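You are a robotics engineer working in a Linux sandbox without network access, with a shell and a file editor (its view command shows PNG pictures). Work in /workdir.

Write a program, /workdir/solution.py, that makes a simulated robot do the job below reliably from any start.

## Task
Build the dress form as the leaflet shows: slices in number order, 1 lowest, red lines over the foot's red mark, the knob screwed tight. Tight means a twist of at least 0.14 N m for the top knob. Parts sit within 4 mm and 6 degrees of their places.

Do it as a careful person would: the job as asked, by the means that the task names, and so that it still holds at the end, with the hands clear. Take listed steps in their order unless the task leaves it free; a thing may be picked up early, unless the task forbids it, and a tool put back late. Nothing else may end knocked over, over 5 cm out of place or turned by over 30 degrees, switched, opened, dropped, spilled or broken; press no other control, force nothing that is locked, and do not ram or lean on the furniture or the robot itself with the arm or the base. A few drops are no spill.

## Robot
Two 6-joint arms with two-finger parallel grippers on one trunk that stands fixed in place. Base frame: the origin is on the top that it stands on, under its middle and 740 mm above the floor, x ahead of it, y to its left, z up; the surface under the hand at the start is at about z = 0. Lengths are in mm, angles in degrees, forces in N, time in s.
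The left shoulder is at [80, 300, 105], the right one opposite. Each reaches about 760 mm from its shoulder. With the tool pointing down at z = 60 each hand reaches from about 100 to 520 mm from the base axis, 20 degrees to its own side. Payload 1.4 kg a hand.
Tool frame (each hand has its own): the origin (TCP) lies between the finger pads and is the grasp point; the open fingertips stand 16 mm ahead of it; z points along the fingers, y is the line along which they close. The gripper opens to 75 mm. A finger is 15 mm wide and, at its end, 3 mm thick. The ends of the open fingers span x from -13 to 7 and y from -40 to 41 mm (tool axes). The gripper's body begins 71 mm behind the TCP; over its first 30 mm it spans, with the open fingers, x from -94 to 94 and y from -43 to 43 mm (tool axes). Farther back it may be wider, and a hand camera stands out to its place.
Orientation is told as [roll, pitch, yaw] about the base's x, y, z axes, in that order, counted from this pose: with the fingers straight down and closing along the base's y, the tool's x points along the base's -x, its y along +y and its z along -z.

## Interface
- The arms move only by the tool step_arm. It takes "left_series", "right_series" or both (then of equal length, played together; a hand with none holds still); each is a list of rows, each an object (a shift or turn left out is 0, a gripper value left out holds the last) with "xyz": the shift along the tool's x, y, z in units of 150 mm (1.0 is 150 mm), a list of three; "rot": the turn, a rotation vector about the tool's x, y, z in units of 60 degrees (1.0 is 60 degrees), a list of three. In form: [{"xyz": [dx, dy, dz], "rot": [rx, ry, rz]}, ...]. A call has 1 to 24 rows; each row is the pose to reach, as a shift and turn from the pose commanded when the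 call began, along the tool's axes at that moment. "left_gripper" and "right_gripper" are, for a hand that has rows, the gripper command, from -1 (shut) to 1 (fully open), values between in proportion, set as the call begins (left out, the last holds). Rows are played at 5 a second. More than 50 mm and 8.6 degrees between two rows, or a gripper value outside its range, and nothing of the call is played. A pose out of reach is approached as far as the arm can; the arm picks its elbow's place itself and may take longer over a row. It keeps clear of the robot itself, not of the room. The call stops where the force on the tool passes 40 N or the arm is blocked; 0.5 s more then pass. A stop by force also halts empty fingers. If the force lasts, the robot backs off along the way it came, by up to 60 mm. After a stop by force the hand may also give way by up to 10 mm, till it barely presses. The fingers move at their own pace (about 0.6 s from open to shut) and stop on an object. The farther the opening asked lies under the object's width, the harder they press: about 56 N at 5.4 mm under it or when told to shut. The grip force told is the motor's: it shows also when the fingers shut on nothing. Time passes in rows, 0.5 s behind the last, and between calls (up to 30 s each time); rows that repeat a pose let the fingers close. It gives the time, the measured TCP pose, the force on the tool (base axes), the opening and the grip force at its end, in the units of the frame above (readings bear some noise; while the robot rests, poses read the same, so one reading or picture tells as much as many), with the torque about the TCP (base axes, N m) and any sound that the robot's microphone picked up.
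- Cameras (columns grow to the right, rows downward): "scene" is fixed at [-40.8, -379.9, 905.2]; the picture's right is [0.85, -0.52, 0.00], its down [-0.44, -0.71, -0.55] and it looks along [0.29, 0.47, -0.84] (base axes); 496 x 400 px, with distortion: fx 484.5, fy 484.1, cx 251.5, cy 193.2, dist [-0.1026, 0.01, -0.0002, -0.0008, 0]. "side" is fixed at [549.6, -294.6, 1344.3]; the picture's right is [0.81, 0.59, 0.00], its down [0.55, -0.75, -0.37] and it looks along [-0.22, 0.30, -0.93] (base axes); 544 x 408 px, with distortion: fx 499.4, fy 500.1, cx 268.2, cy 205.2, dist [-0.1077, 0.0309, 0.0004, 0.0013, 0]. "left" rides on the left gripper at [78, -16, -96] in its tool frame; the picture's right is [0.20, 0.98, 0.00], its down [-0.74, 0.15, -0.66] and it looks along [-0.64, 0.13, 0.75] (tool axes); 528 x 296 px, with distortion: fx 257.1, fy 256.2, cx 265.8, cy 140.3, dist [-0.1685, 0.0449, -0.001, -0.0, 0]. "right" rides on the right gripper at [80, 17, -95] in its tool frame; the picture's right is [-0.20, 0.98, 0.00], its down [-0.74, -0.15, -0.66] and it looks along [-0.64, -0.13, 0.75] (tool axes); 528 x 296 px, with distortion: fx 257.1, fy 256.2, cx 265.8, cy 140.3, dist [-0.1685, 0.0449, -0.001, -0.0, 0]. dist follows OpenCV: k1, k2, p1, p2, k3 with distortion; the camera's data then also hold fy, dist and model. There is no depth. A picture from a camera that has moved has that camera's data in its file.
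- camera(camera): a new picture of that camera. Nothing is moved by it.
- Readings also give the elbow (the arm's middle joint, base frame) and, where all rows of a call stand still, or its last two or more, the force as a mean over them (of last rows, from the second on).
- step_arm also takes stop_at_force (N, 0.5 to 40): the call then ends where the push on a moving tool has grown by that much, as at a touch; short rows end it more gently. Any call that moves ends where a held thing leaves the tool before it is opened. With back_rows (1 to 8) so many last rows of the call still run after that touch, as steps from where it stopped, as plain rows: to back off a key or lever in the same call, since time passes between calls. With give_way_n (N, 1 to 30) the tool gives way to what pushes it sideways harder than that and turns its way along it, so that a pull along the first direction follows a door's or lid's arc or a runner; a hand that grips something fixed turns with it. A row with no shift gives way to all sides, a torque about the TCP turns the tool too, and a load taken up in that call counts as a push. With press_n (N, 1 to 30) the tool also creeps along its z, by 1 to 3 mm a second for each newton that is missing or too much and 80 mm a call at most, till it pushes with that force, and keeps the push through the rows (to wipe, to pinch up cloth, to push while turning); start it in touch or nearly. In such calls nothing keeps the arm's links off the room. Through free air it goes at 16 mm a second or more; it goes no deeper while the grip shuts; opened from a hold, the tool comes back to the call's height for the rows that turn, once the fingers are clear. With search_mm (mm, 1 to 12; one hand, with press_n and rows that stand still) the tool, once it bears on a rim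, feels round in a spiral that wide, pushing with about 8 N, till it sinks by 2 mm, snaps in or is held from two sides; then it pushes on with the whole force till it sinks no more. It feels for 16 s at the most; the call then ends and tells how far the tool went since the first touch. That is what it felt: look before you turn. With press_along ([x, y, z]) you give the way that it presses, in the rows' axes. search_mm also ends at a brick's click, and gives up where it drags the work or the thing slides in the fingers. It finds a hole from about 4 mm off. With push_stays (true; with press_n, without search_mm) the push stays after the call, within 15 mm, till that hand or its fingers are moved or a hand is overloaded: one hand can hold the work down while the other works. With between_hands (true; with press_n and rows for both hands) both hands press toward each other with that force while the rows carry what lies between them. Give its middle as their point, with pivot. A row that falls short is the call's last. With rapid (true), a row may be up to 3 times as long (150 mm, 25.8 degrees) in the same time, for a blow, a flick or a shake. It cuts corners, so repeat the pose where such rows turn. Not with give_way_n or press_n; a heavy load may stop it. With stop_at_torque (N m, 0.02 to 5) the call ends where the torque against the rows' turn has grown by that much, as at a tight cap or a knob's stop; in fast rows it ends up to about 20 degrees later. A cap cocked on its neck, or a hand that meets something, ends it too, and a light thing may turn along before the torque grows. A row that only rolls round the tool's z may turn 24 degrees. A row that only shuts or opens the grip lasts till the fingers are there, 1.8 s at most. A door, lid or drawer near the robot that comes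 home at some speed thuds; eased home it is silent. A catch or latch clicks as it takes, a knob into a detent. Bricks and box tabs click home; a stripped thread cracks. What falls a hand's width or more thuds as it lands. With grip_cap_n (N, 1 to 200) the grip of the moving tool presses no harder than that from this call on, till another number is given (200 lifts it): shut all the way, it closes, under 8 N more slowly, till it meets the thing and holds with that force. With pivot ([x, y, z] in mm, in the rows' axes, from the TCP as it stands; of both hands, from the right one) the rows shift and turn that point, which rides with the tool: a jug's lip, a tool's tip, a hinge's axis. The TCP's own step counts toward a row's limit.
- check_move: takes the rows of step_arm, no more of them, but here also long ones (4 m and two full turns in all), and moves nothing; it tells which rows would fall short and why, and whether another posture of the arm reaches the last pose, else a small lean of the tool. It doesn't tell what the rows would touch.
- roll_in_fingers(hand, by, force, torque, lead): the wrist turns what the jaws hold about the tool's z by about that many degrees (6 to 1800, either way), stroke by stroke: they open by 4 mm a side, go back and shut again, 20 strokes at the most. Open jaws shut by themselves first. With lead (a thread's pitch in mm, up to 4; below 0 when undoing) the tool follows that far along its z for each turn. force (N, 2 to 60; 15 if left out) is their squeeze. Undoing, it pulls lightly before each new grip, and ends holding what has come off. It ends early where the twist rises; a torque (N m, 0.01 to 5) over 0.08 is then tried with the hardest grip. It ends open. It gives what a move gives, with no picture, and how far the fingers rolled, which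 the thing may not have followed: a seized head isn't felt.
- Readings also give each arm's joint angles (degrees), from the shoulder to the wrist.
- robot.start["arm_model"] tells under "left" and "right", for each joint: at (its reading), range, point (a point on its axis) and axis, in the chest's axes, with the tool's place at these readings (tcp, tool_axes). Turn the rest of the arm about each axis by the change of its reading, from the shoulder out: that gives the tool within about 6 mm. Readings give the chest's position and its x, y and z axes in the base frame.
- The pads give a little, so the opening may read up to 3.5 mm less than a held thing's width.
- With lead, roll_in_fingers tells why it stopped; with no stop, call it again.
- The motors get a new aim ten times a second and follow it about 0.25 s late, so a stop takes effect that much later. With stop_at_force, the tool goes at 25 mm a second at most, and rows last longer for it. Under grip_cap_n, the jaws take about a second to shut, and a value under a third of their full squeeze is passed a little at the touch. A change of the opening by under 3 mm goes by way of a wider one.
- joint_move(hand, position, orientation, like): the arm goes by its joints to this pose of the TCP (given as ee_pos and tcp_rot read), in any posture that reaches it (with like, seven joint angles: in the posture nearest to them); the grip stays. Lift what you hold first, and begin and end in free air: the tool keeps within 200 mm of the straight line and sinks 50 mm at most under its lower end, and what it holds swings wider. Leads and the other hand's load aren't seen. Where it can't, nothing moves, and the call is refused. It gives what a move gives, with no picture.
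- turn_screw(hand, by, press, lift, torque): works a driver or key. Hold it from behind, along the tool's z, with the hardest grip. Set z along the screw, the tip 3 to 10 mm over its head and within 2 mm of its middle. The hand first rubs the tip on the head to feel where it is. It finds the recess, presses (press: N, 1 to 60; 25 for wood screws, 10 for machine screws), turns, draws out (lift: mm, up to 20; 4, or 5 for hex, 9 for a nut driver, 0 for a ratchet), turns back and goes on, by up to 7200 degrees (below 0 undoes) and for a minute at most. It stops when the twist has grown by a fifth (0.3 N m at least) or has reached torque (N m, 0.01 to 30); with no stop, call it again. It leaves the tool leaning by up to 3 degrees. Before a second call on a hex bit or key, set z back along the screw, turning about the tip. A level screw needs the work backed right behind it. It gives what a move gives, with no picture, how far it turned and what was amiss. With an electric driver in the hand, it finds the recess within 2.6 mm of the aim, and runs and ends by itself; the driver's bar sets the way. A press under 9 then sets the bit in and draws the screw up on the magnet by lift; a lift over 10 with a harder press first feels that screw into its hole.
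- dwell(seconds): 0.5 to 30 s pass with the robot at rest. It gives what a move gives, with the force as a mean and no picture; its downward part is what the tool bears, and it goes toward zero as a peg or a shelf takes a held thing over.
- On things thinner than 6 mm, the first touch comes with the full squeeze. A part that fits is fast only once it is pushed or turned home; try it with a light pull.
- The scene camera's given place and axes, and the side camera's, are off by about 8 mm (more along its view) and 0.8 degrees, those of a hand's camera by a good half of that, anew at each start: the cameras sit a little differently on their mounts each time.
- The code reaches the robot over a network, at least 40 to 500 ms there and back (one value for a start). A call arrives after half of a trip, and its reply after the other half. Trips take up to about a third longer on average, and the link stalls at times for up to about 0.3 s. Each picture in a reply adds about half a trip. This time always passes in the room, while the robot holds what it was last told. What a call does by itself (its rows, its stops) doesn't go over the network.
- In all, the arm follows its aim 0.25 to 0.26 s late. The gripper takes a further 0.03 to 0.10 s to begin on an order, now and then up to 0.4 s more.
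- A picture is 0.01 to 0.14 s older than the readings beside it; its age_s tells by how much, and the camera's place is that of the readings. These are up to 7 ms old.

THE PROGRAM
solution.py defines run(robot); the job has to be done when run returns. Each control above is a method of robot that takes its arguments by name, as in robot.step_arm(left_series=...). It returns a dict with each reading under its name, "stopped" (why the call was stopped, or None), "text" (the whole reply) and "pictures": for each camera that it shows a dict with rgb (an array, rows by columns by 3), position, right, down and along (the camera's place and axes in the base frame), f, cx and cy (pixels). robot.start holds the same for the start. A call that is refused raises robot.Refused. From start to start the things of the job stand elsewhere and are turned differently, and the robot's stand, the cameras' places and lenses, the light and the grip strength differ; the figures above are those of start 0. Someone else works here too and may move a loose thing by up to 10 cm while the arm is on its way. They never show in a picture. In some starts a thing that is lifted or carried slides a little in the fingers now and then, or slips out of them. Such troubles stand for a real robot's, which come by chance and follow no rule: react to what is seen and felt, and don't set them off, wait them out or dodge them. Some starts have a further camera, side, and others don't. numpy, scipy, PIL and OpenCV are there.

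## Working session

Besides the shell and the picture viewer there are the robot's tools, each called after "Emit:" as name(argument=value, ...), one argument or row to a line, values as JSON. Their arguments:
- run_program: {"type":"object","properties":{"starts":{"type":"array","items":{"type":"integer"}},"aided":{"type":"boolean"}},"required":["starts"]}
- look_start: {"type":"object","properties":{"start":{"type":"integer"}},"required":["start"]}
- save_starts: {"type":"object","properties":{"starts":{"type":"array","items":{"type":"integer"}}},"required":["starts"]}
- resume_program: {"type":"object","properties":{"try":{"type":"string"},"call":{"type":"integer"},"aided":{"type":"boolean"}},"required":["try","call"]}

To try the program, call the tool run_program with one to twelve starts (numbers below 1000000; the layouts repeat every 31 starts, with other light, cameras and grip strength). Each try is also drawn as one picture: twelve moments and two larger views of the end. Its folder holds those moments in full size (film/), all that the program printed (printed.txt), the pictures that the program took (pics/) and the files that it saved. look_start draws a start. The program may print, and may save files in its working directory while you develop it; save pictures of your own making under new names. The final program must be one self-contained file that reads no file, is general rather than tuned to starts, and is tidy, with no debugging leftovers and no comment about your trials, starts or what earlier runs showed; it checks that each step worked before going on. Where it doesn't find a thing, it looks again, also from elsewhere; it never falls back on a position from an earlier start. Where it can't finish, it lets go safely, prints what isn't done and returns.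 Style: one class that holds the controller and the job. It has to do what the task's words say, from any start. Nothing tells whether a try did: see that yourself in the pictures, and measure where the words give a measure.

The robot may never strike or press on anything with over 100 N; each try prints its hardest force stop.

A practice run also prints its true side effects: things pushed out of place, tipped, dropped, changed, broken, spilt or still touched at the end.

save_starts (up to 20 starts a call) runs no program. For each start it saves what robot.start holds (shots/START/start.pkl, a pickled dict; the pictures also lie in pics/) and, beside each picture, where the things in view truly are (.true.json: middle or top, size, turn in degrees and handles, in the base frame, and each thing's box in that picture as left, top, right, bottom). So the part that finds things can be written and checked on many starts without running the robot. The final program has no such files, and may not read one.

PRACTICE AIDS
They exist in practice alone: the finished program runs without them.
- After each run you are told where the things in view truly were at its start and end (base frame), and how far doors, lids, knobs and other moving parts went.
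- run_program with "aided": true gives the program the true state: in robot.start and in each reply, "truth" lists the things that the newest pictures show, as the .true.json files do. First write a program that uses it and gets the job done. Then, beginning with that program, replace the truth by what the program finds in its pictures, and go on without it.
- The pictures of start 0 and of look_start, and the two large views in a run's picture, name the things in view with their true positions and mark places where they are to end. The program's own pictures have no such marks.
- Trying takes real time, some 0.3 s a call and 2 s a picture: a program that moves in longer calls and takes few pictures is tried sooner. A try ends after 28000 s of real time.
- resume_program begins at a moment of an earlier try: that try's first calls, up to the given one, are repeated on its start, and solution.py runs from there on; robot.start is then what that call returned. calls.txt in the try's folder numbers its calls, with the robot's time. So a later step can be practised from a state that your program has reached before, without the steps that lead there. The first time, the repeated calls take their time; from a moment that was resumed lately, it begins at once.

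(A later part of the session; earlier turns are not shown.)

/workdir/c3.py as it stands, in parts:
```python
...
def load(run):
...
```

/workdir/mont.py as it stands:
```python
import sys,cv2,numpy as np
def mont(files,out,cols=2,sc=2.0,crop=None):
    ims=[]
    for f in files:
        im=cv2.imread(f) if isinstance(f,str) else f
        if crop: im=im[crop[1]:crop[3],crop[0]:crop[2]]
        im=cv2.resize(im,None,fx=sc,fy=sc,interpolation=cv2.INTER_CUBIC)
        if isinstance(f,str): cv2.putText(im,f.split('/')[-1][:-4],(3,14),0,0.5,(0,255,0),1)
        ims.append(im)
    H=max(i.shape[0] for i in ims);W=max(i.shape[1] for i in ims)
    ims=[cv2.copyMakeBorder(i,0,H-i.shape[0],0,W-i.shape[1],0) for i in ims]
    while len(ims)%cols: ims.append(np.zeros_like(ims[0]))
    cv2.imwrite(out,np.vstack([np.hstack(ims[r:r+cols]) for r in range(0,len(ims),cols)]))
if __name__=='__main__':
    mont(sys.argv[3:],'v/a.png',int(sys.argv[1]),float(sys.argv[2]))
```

View /workdir/v/a.png

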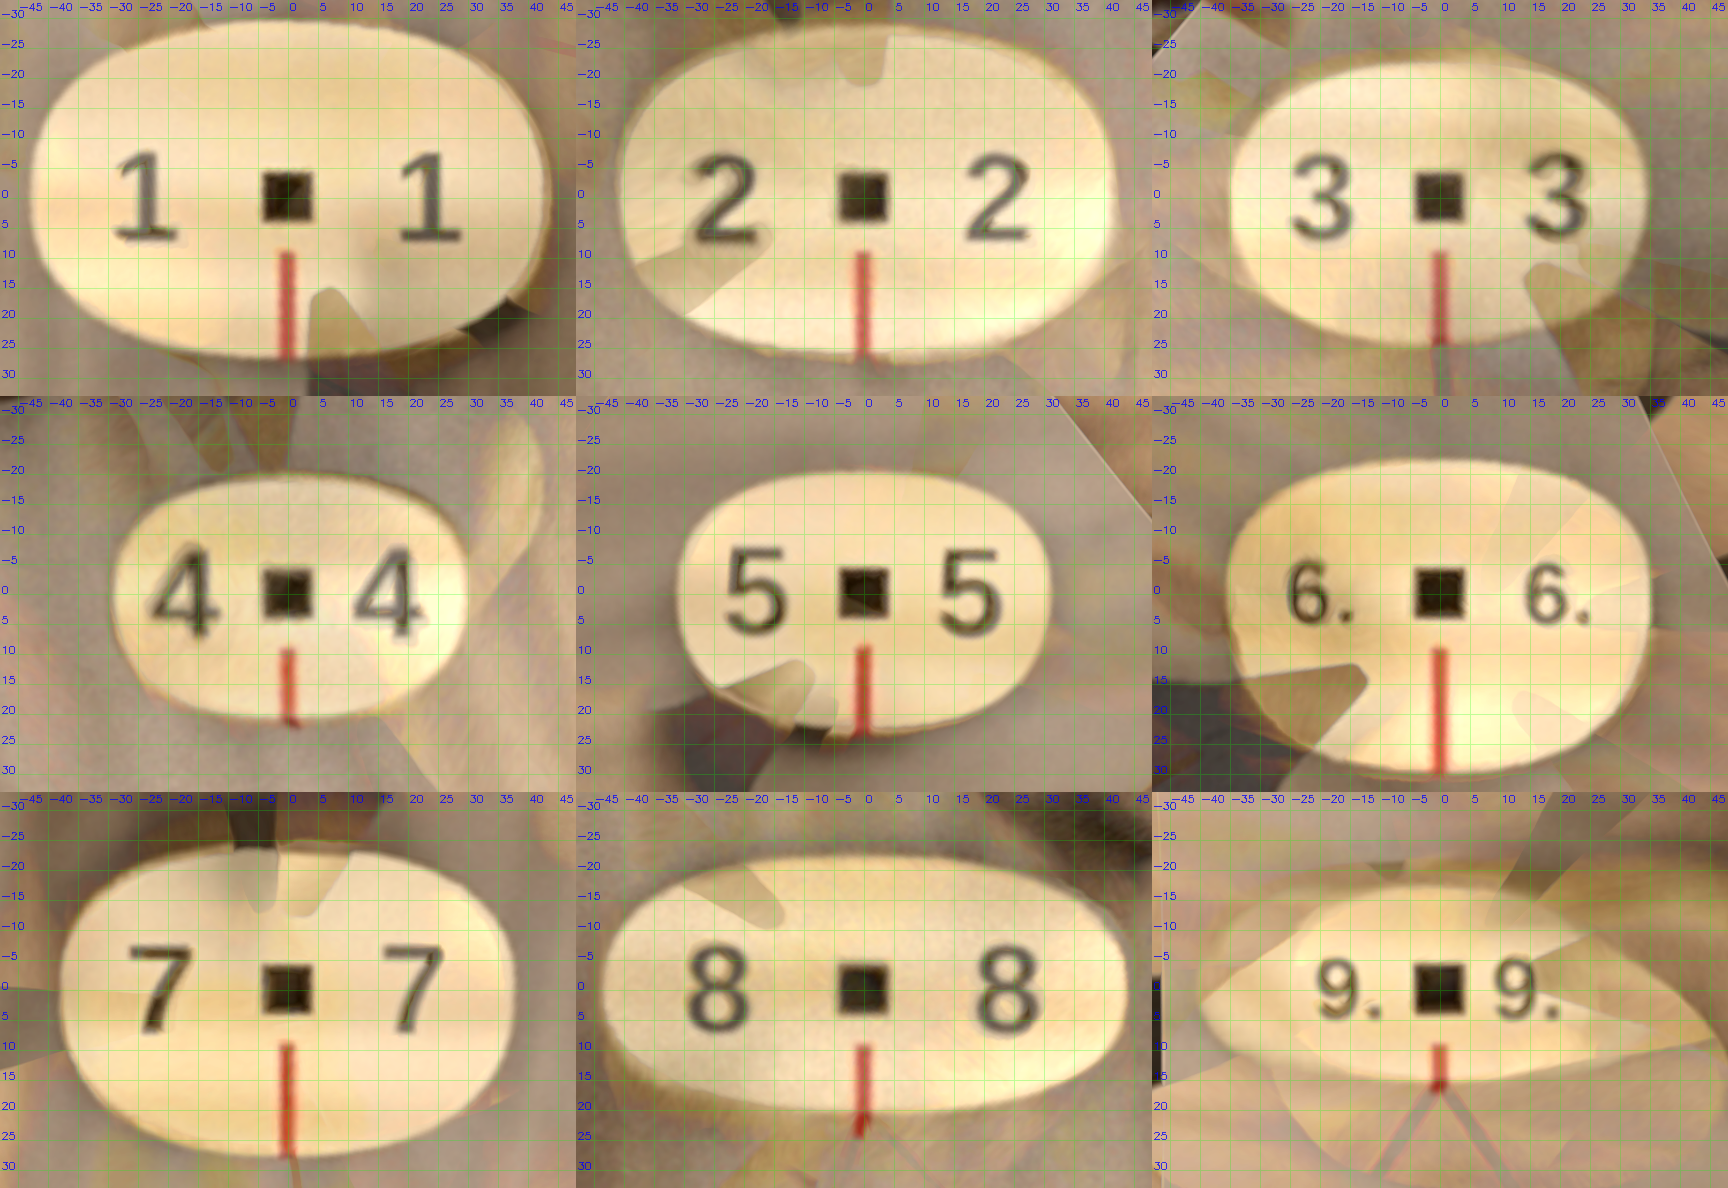

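```bash
cd /workdir; python3 - <<'E'
import numpy as np
D={1:(430,198,[[(402,167),(429,157),(429,236)],[(404,236),(457,236)]]),
2:(999.5,198,[[(971,178),(977,164),(997,158),(1017,164),(1022,180),(1015,195),(980,220),(971,236),(1025,236)]]),
3:(1557,198,[[(1531,174),(1538,161),(1556,157),(1574,162),(1580,176),(1571,191),(1551,195),(1573,199),(1582,215),(1575,231),(1556,236),(1537,232),(1529,218)]]),
4:(389,594,[[(402,632),(402,553),(360,612),(418,612)]]),
5:(971,594,[[(993,554),(950,554),(947,591),(971,584),(990,592),(997,609),(989,627),(970,632),(952,628),(944,617)]]),
6:(1558.8,594,[[(1560,574),(1548,566),(1534,573),(1528,595),(1534,615),(1547,621),(1559,615),(1563,602),(1558,590),(1547,586),(1531,595)],[(1583,617),(1583,620)]]),
7:(414,990,[[(387,950),(440,950),(420,983),(408,1010),(405,1028)]]),
8:(1008,990,[[(1008,987),(1026,982),(1032,968),(1026,954),(1008,950),(990,954),(984,968),(990,982),(1027,993),(1034,1009),(1027,1025),(1008,1029),(989,1025),(982,1009),(989,993),(1008,987)]]),
9:(1530,990,[[(1532,988),(1515,998),(1502,993),(1498,980),(1503,967),(1515,962),(1528,968),(1533,988),(1528,1009),(1515,1016),(1501,1009)],[(1552,1011),(1552,1014)]])}
for k,(x,y,S) in D.items(): print(k,[[ (round((a-x)/6,1),round((y-b)/6,1)) for a,b in s] for s in S])
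E
python3 - <<'E'
import pickle,numpy as np,cv2
from mont import mont
L=pickle.load(open('runs/010_start0/log.pkl','rb'))
G=[(list(e['pictures'])[0],e) for t,e in L if t=='fingers']
print([(h,e[h+'_grip_width']) for h,e in G])
g=lambda im:(255*(im/255.)**0.6).astype(np.uint8)
mont([g(np.ascontiguousarray(e['pictures'][h]['rgb'][70:296,50:470,::-1])) for h,e in [G[k] for k in (10,11,4,5,8,9)]],'v/a.png',2,2.0)
E
```

```text
1 [[(-4.7, 5.2), (-0.2, 6.8), (-0.2, -6.3)], [(-4.3, -6.3), (4.5, -6.3)]]
2 [[(-4.8, 3.3), (-3.8, 5.7), (-0.4, 6.7), (2.9, 5.7), (3.8, 3.0), (2.6, 0.5), (-3.2, -3.7), (-4.8, -6.3), (4.2, -6.3)]]
3 [[(-4.3, 4.0), (-3.2, 6.2), (-0.2, 6.8), (2.8, 6.0), (3.8, 3.7), (2.3, 1.2), (-1.0, 0.5), (2.7, -0.2), (4.2, -2.8), (3.0, -5.5), (-0.2, -6.3), (-3.3, -5.7), (-4.7, -3.3)]]
4 [[(2.2, -6.3), (2.2, 6.8), (-4.8, -3.0), (4.8, -3.0)]]
5 [[(3.7, 6.7), (-3.5, 6.7), (-4.0, 0.5), (0.0, 1.7), (3.2, 0.3), (4.3, -2.5), (3.0, -5.5), (-0.2, -6.3), (-3.2, -5.7), (-4.5, -3.8)]]
6 [[(0.2, 3.3), (-1.8, 4.7), (-4.1, 3.5), (-5.1, -0.2), (-4.1, -3.5), (-2.0, -4.5), (0.0, -3.5), (0.7, -1.3), (-0.1, 0.7), (-2.0, 1.3), (-4.6, -0.2)], [(4.0, -3.8), (4.0, -4.3)]]
7 [[(-4.5, 6.7), (4.3, 6.7), (1.0, 1.2), (-1.0, -3.3), (-1.5, -6.3)]]
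8 [[(0.0, 0.5), (3.0, 1.3), (4.0, 3.7), (3.0, 6.0), (0.0, 6.7), (-3.0, 6.0), (-4.0, 3.7), (-3.0, 1.3), (3.2, -0.5), (4.3, -3.2), (3.2, -5.8), (0.0, -6.5), (-3.2, -5.8), (-4.3, -3.2), (-3.2, -0.5), (0.0, 0.5)]]
9 [[(0.3, 0.3), (-2.5, -1.3), (-4.7, -0.5), (-5.3, 1.7), (-4.5, 3.8), (-2.5, 4.7), (-0.3, 3.7), (0.5, 0.3), (-0.3, -3.2), (-2.5, -4.3), (-4.8, -3.2)], [(3.7, -3.5), (3.7, -4.0)]]
[('left', 15.2), ('right', 15.2), ('left', 30.0), ('right', 30.0), ('left', 45.1), ('right', 45.1), ('left', 59.9), ('right', 59.9), ('left', 75.1), ('right', 75.1), ('left', 0.0), ('right', 0.0)]
```

View /workdir/v/a.png

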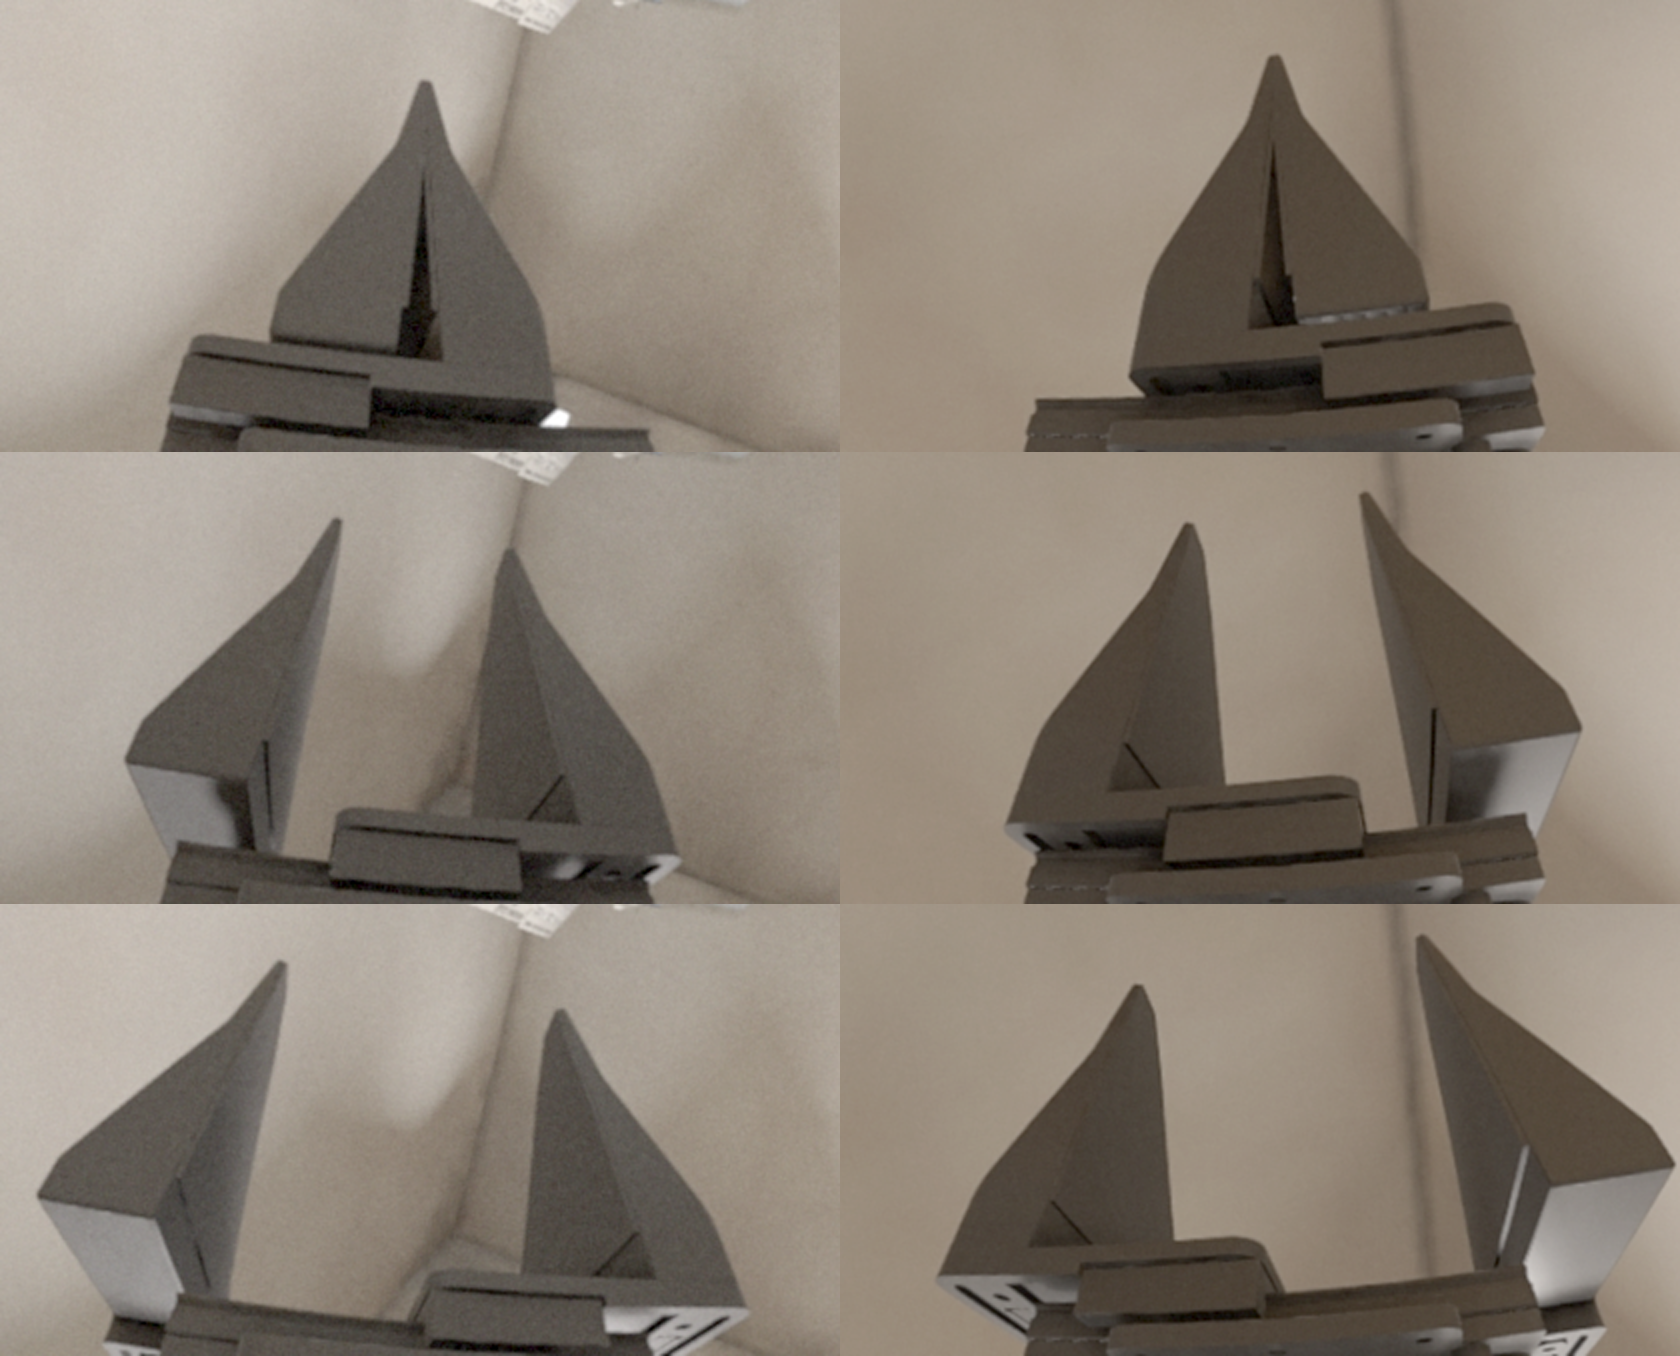

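```bash
cd /workdir && ls && cat src/a_head.py
```

```text
base.py
bexp.py
build.py
c1.py
c2.py
c3.py
c4.py
cal0.pkl
cal0.py
calx.py
cam.py
cov.py
exp.py
fri.py
fri2.py
fri3.py
g1.py
g2.py
g3.py
g4.py
gat.py
k0.py
k1.py
k2.py
kin.py
lay.py
laydraw.py
log.pkl
mock.py
mont.py
pics
runs
s1.py
shots
solution.py
src
start0
v
"""Builds the dress form: stem, hem plate, slices 1 to 9, neck and collar go on the rod, then the knob.

Lengths are in mm and angles in degrees. The arms' readings are some millimetres and degrees off, so
a Kalman filter learns each arm's errors, together with the places of the parts, from the edges that
the hand cameras see. All planning is done in that corrected frame.
"""
import itertools

import cv2
import numpy as np
from scipy import ndimage
from scipy.optimize import linear_sum_assignment
from scipy.spatial.transform import Rotation

SIDE = {"left": 1, "right": -1}
JOINT_LOW = np.array([-148., -88, 2, -88, 2, -118])
JOINT_HIGH = np.array([173., 118, 175, 88, 178, 118])
FINGERS_DOWN = np.diag([-1., 1, -1])
WRIST_TO_TCP = np.array([44, 0, 166.3])
UP = np.array([0., 0, 1])
FULL_OPEN = 75.0

# Spread of an arm's unknown errors, in the order of the filter's state.
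ARM_ERRORS = np.concatenate([
    [0.7, 0.7, 0.7, 2.0, 2.0, 2.0],     # joint offsets
    [4.0, 4.0, 4.0, 0.5, 0.5, 0.5],     # camera mount: shift, turn
    [4.0, 4.0, 3.0, 0.5, 0.5, 0.01],    # arm base: shift, turn
    [0.01, 0.1, 0.1, 0.5, 0.7, 0.5],    # sag per N m of gravity load
    [0.15, 0.05, 0.05, 0.05, 0.05, 0.1],  # play, to the side of the last motion
    [0.01, 0.05, 0.05, 0.15, 0.15, 0.15],  # play, to the side of the gravity load
])

# The hand as balls in the tool frame: x, y, z, radius. The fingers' y counts from the pad outward.
FINGER_BALLS = np.array([[4.5, 1.5, 13.5, 3], [-0.5, 1.5, 13.5, 3], [3, 3, 6, 4.5], [-4, 2, 6, 4], [1, 4, -4, 6.5],
                         [-10, 3, -4, 5.5], [-3, 7, -20, 11], [-22, 5, -22, 10], [-6, 13, -45, 19],
                         [-36, 13, -50, 19], [-60, 13, -62, 15]])
BODY_BALLS = np.array([[x, y, -78, 19] for x in (-7, -36, -65) for y in (-30, 0, 30)]
                      + [[-84, 0, -92, 19]] + [[-44, 0, z, 35] for z in (-110, -140, -170, -200)], float)
CAMERA_BALLS = np.array([[5, -6, -121, 11], [25, -9, -120, 11], [45, -12, -119, 11], [65, -15, -117, 11],
                         [91, -18, -110, 20]], float)


class Trouble(Exception):
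    """A step did not work."""


def rot(axis, angle):
    """Rotation matrices about x, y or z (axis 0, 1 or 2) for an array of angles."""
    angle = np.radians(angle)
    i, j = (axis + 1) % 3, (axis + 2) % 3
    matrix = np.zeros(np.shape(angle) + (3, 3))
    matrix[..., axis, axis] = 1
    matrix[..., i, i] = matrix[..., j, j] = np.cos(angle)
    matrix[..., j, i] = np.sin(angle)
    matrix[..., i, j] = -np.sin(angle)
    return matrix


def from_rotvec(vector):
    return Rotation.from_rotvec(vector, degrees=True).as_matrix()


def to_rotvec(matrix):
    return Rotation.from_matrix(matrix).as_rotvec(degrees=True)


def apply(matrix, vector):
    return (matrix @ np.asarray(vector, float)[..., None])[..., 0]


def inverse(matrix):
    return np.swapaxes(matrix, -1, -2)


def wrap(angle):
    return (angle + 180) % 360 - 180


def length(vector):
    return np.linalg.norm(vector, axis=-1)


def bearing(vector):
    return np.degrees(np.arctan2(vector[..., 1], vector[..., 0]))


def hand_axes(heading, tilt):
    """Tool axes with a level closing line and the fingers tilted from straight down toward the heading."""
    return rot(2, heading) @ rot(1, -np.asarray(tilt)) @ FINGERS_DOWN
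```

```bash
cd /workdir && cat src/c_arm.py && cat build.py && cat bexp.py
```

```text
    # ---------------------------------------------------------------- kinematics

    @staticmethod
    def chain(hand, q):
        """Nominal TCP, tool axes, joint centres (shoulder to wrist) and wrist link axes at joint angles q."""
        side = SIDE[hand]
        plane = rot(2, -side * q[..., 0])
        shoulder = np.array([60, 300 * side, 105]) + apply(plane, [20, 0, 0])
        elbow = shoulder + apply(plane @ rot(1, q[..., 1]), [0, 0, 264])
        fourth = elbow + apply(plane @ rot(1, q[..., 1] + q[..., 2] - 90), [245, 0, 60])
        link = plane @ rot(1, q[..., 1] + q[..., 2] + q[..., 3] - 180)
        wrist = fourth + apply(link, [0, 0, -74])
        axes = link @ rot(0, side * (q[..., 4] - 90)) @ rot(2, side * q[..., 5]) @ FINGERS_DOWN
        return wrist + apply(axes, WRIST_TO_TCP), axes, (shoulder, elbow, fourth, wrist), link

    @staticmethod
    def nominal_joints(hand, point, axes):
        """Joint angles of the nominal arm for a pose; a pose too far away gets an elbow beyond its range."""
        side = SIDE[hand]
        wrist = point - apply(axes, WRIST_TO_TCP) - [60, 300 * side, 105]
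        plane = bearing(wrist)
        turn = rot(2, -plane) @ axes @ FINGERS_DOWN
        pitch = np.arctan2(turn[..., 0, 2], turn[..., 2, 2])
        out = length(wrist[..., :2]) - 20 + 74 * np.sin(pitch)
        up = wrist[..., 2] + 74 * np.cos(pitch)
        span = np.hypot(out, up)
        upper = np.arctan2(out, up) - np.arccos(np.clip((span ** 2 + 6071) / (528 * span), -1, 1))
        fore = np.degrees(np.arctan2(60, 245) - np.arctan2(up - 264 * np.cos(upper), out - 264 * np.sin(upper)))
        upper = np.degrees(upper)
        return np.stack([-side * plane, upper, wrap(fore - upper) + 90 - 90 * (span > 513),
                         wrap(np.degrees(pitch) - fore + 90),
                         90 + side * np.degrees(np.arcsin(np.clip(-turn[..., 1, 2], -1, 1))),
                         side * np.degrees(np.arctan2(turn[..., 1, 0], turn[..., 1, 1]))], -1)

    def gravity_load(self, hand, q):
        """Rough torque of the arm's own weight about each joint, in N m."""
        side = SIDE[hand]
        point, axes, (shoulder, elbow, fourth, wrist), link = self.chain(hand, q)
        masses = [(1.4, (shoulder + elbow) / 2), (1.0, (elbow + fourth) / 2), (0.45, fourth), (0.4, wrist),
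                  (0.9, point + apply(axes, [-35, 0, -90]))]
        joints = [(shoulder, link[..., 1], 0), (elbow, link[..., 1], 1), (fourth, link[..., 1], 3),
                  (wrist, side * link[..., 0], 4), (wrist, -side * axes[..., 2], 4)]
        loads = [np.zeros(q.shape[:-1])]
        for centre, axis, first in joints:
            lever = sum(mass * (place - centre) for mass, place in masses[first:])
            loads.append(9.81e-3 * (lever[..., 0] * axis[..., 1] - lever[..., 1] * axis[..., 0]))
        return np.stack(loads, -1)

    def joint_errors(self, hand, q, errors, way=0):
        load = self.gravity_load(hand, q)
        return (errors[..., :6] + errors[..., 18:24] * load + errors[..., 24:30] * way
                + errors[..., 30:36] * np.tanh(load / 0.1))

    def true_chain(self, hand, q, errors=None, way=0):
        """Like chain, but where the arm truly is when its joints read q."""
        errors = self.errors(hand) if errors is None else errors
        point, axes, centres, link = self.chain(hand, q + self.joint_errors(hand, q, errors, way))
        base, lean = np.array([60, 300 * SIDE[hand], 0]), from_rotvec(errors[..., 15:18])
        point, *centres = [base + errors[..., 12:15] + apply(lean, p - base) for p in (point, *centres)]
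        return point, lean @ axes, centres, lean @ link

    def joints_for(self, hand, point, axes):
        """The joint readings at which the tool truly has this pose."""
        errors = self.errors(hand)
        base, lean = np.array([60, 300 * SIDE[hand], 0]), from_rotvec(errors[15:18])
        q = self.nominal_joints(hand, base + apply(lean.T, point - base - errors[12:15]), lean.T @ axes)
        return q - self.joint_errors(hand, q - errors[:6], errors)

    @staticmethod
    def joint_room(q):
        return np.minimum(q - JOINT_LOW, JOINT_HIGH - q).min(-1)

    def read_pose(self, hand):
        turn = Rotation.from_euler("xyz", self.reading[hand + "_tcp_rot"], degrees=True).as_matrix()
        return np.array(self.reading[hand + "_ee_pos"], float), turn @ FINGERS_DOWN

    def joints(self, hand):
        return self.nominal_joints(hand, *self.read_pose(hand))

    def pose(self, hand):
        return self.true_chain(hand, self.joints(hand), way=self.way[hand])[:2]

    def opening(self, hand):
        return self.reading[hand + "_grip_width"]

    # ---------------------------------------------------------------- clearance and routes

    def balls(self, hand, q, opening, load=None):
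        """Centres and radii of balls round the arm: fingers and load first, then hand, wrist and links."""
        point, axes, (shoulder, elbow, fourth, wrist), link = self.true_chain(hand, q)
        finger = FINGER_BALLS + [0, opening / 2, 0, 0]
        local = [finger, finger * [1, -1, 1, 1], CAMERA_BALLS * [1, SIDE[hand], 1, 1], BODY_BALLS]
        local = np.vstack(local if load is None else [load] + local)
        links = [(wrist + apply(link, [55, 0, 0]), 40), (fourth + apply(link, [55, 0, -30]), 38), (fourth, 48)]
        links += [(elbow + (fourth - elbow) * part, 42) for part in (0.8, 0.6, 0.4, 0.2)]
        links += [(shoulder + (elbow - shoulder) * part, 60 if part == 1 else 42) for part in (1, 0.8, 0.6, 0.4, 0.2)]
        centres = np.concatenate([point[..., None, :] + local[:, :3] @ inverse(axes),
                                  np.stack([centre for centre, _ in links], -2)], -2)
        return centres, np.concatenate([local[:, 3], [radius for _, radius in links]])

    def clearance(self, hand, q, opening, load=None, skip=(), low=False):
        """Least gap between the arm and all else. With low, fingertips and load may come down to the table."""
        centres, radii = self.balls(hand, q, opening, load)
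        tips = np.arange(len(radii)) < 2 * len(FINGER_BALLS) + (0 if load is None else len(load))
        gap = centres[..., 2] - radii + 100 * (low & tips)
        posts = self.posts(skip)
        across = np.maximum(length(centres[..., None, :2] - posts[:, :2]) - posts[:, 2], 0)
        above = np.maximum(centres[..., None, 2] - posts[:, 3], 0)
        to_posts = np.hypot(across, above) - radii[:, None]
        to_posts[..., -9:, 0 if hand == "left" else 1] = np.inf
        gap = np.minimum(gap, to_posts.min(-1))
        cells = np.moveaxis((centres - ROOM_CORNER) / ROOM_CELL, -1, 0)
        gap = np.minimum(gap, ndimage.map_coordinates(self.room, cells, order=1, mode="nearest") - radii)
        other = self.other(hand)
        far, far_radii = self.balls(other, self.joints(other), FULL_OPEN)
        big = far_radii > 18
        to_other = (length(centres[..., None, :] - far[big]) - far_radii[big]).min(-1) - radii - 25
        to_self = (length(centres[..., :-9, None, :] - centres[..., None, -5:, :]) - radii[-5:]).min(-1) - radii[:-9]
        return np.minimum(np.minimum(gap, to_other).min(-1), to_self.min(-1) - 5)

    def route(self, hand, goal, opening, load=None):
        """Joint-space corners of a free way to the goal, found by two random trees; None if there is none."""
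        start = self.joints(hand)
        gaps = self.clearance(hand, np.array([start, goal]), opening, load)
        weight = np.array([7, 8, 6, 4, 3.5, 2.2])

        def free(a, b):
            path = np.linspace(a, b, int(length((b - a) * weight) / 12) + 2)
            wanted = np.minimum(gaps[0] - 2 + 0.15 * length((path - start) * weight),
                                gaps[1] - 2 + 0.15 * length((path - goal) * weight))
            return bool((self.clearance(hand, path, opening, load) > np.minimum(wanted, 22)).all())

        if free(start, goal):
            return [goal]
        trees = [[[start]], [[goal]]]
        for attempt in range(1500):
            grown, met = trees[attempt % 2], trees[1 - attempt % 2]
            aim = start + (goal - start) * self.random.random() + self.random.normal(0, [20, 25, 25, 30, 25, 30])
            aim = np.clip(aim, JOINT_LOW + 5, JOINT_HIGH - 5)
            branch = min(grown, key=lambda way: length((way[-1] - aim) * weight))
            aim = branch[-1] + (aim - branch[-1]) * min(1, 250 / length((aim - branch[-1]) * weight))
            if not free(branch[-1], aim):
                continue
            grown.append(branch + [aim])
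            partner = min(met, key=lambda way: length((way[-1] - aim) * weight))
            if free(aim, partner[-1]):
                corners = (grown[-1] + partner[::-1])[::1 - 2 * (attempt % 2)]
                short, at = [], 0
                while at < len(corners) - 1:
                    at = next(k for k in range(len(corners) - 1, at, -1) if k == at + 1 or free(corners[at], corners[k]))
                    short.append(corners[at])
                return short
        return None

    # ---------------------------------------------------------------- moving

    def note(self, reply):
        """Takes in a reply's readings and keeps track of the way that each joint last turned."""
        before = {hand: self.joints(hand) for hand in SIDE}
        self.reading.update(reply)
        for hand in SIDE:
            self.way[hand] = np.clip(self.way[hand] + (self.joints(hand) - before[hand]) / 0.12, -1, 1)
        return reply

    def play(self, hand, path, opening=None, **options):
        """Plays joint readings, one a row. Tells whether the arm got to the end without a stop."""
        path = np.atleast_2d(path)
        for first in range(0, len(path), 24):
            part = path[first:first + 24]
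            here, here_axes = self.read_pose(hand)
            points, axes = self.chain(hand, part)[:2]
            rows = [{"xyz": (shift / 150).tolist(), "rot": (turn / 60).tolist()}
                    for shift, turn in zip((points - here) @ here_axes, to_rotvec(here_axes.T @ axes))]
            grip = {} if opening is None else {hand + "_gripper": float(np.clip(opening / 37.5 - 1, -1, 1))}
            reply = self.note(self.robot.step_arm(**{hand + "_series": rows}, **grip, **options))
            if reply["stopped"] or any("out of reach" in key for key in reply):
                return False
            if len(part) > 1:
                last_step = part[-1] - part[-2]
                self.way[hand] = np.where(np.abs(last_step) > 0.3, np.sign(last_step), self.way[hand])
        return True

    def rows_between(self, hand, start, goal, stride):
        """Joint readings from start to goal, the tool moving by at most stride and 7 degrees a row."""
        fine = np.linspace(start, goal, 30)
        points, axes = self.chain(hand, fine)[:2]
        turns = length(to_rotvec(inverse(axes[:-1]) @ axes[1:]))
        count = 29 * max(length(np.diff(points, axis=0)).max() / stride, turns.max() / 7, np.abs(goal - start).max() / 290)
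        return np.linspace(start, goal, int(count) + 2)[1:]

    def travel(self, hand, goal, opening=None):
        """Goes to joint readings through free air."""
        for _ in range(4):
            load = self.load_balls(hand)
            corners = self.route(hand, goal, max(self.opening(hand), opening or 0), load)
            if corners is None:
                break
            corners = [self.joints(hand)] + corners
            stride = 42 if load is None else 30
            if self.play(hand, np.vstack([self.rows_between(hand, a, b, stride)
                                          for a, b in zip(corners, corners[1:])]), opening):
                return
        raise Trouble(f"the {hand} arm found no free way")

    def slide(self, hand, point, axes=None, stride=20, **options):
        """Moves the tool along a straight line."""
        here, here_axes = self.pose(hand)
        turn = np.zeros(3) if axes is None else to_rotvec(here_axes.T @ axes)
        count = int(max(length(point - here) / stride, length(turn) / 6)) + 1
        parts = np.arange(count + 1)[:, None] / count
        path = self.joints_for(hand, here + parts * (point - here), here_axes @ from_rotvec(parts * turn))
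        return self.play(hand, path[1:] - path[0] + self.joints(hand), **options)

    def settle(self, hand, point, axes, within=0.7, tries=4):
        """Corrects the pose until friction leaves no more than a small error."""
        for _ in range(tries):
            here, here_axes = self.pose(hand)
            if length(point - here) < within and length(to_rotvec(here_axes.T @ axes)) < 0.8:
                break
            self.slide(hand, point, axes, stride=10)

    def grip(self, hand, opening, force=200):
        """Sets the fingers, the arm at rest, and waits for them."""
        rows = [{"xyz": [0, 0, 0], "rot": [0, 0, 0]}] * 4
        self.note(self.robot.step_arm(**{hand + "_series": rows, hand + "_gripper": min(opening / 37.5 - 1, 1)},
                                      grip_cap_n=force))

    @staticmethod
    def other(hand):
        return "left" if hand == "right" else "right"

import sys,glob
parts=sorted(glob.glob('src/*.py'))
s=''.join(open(p).read() for p in parts)
if len(sys.argv)>1:
    s=s[:s.index('\ndef run(robot)')] if '\ndef run(robot)' in s else s
    s+='\n'+open(sys.argv[1]).read()
open('solution.py','w').write(s)
import sys
s=open('src/a_head.py').read()+''.join(l for l in open('calx.py') if l.startswith('xs='))+open(sys.argv[1]).read().replace('#ARM\n',open('src/c_arm.py').read())
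open('solution.py','w').write(s)
```

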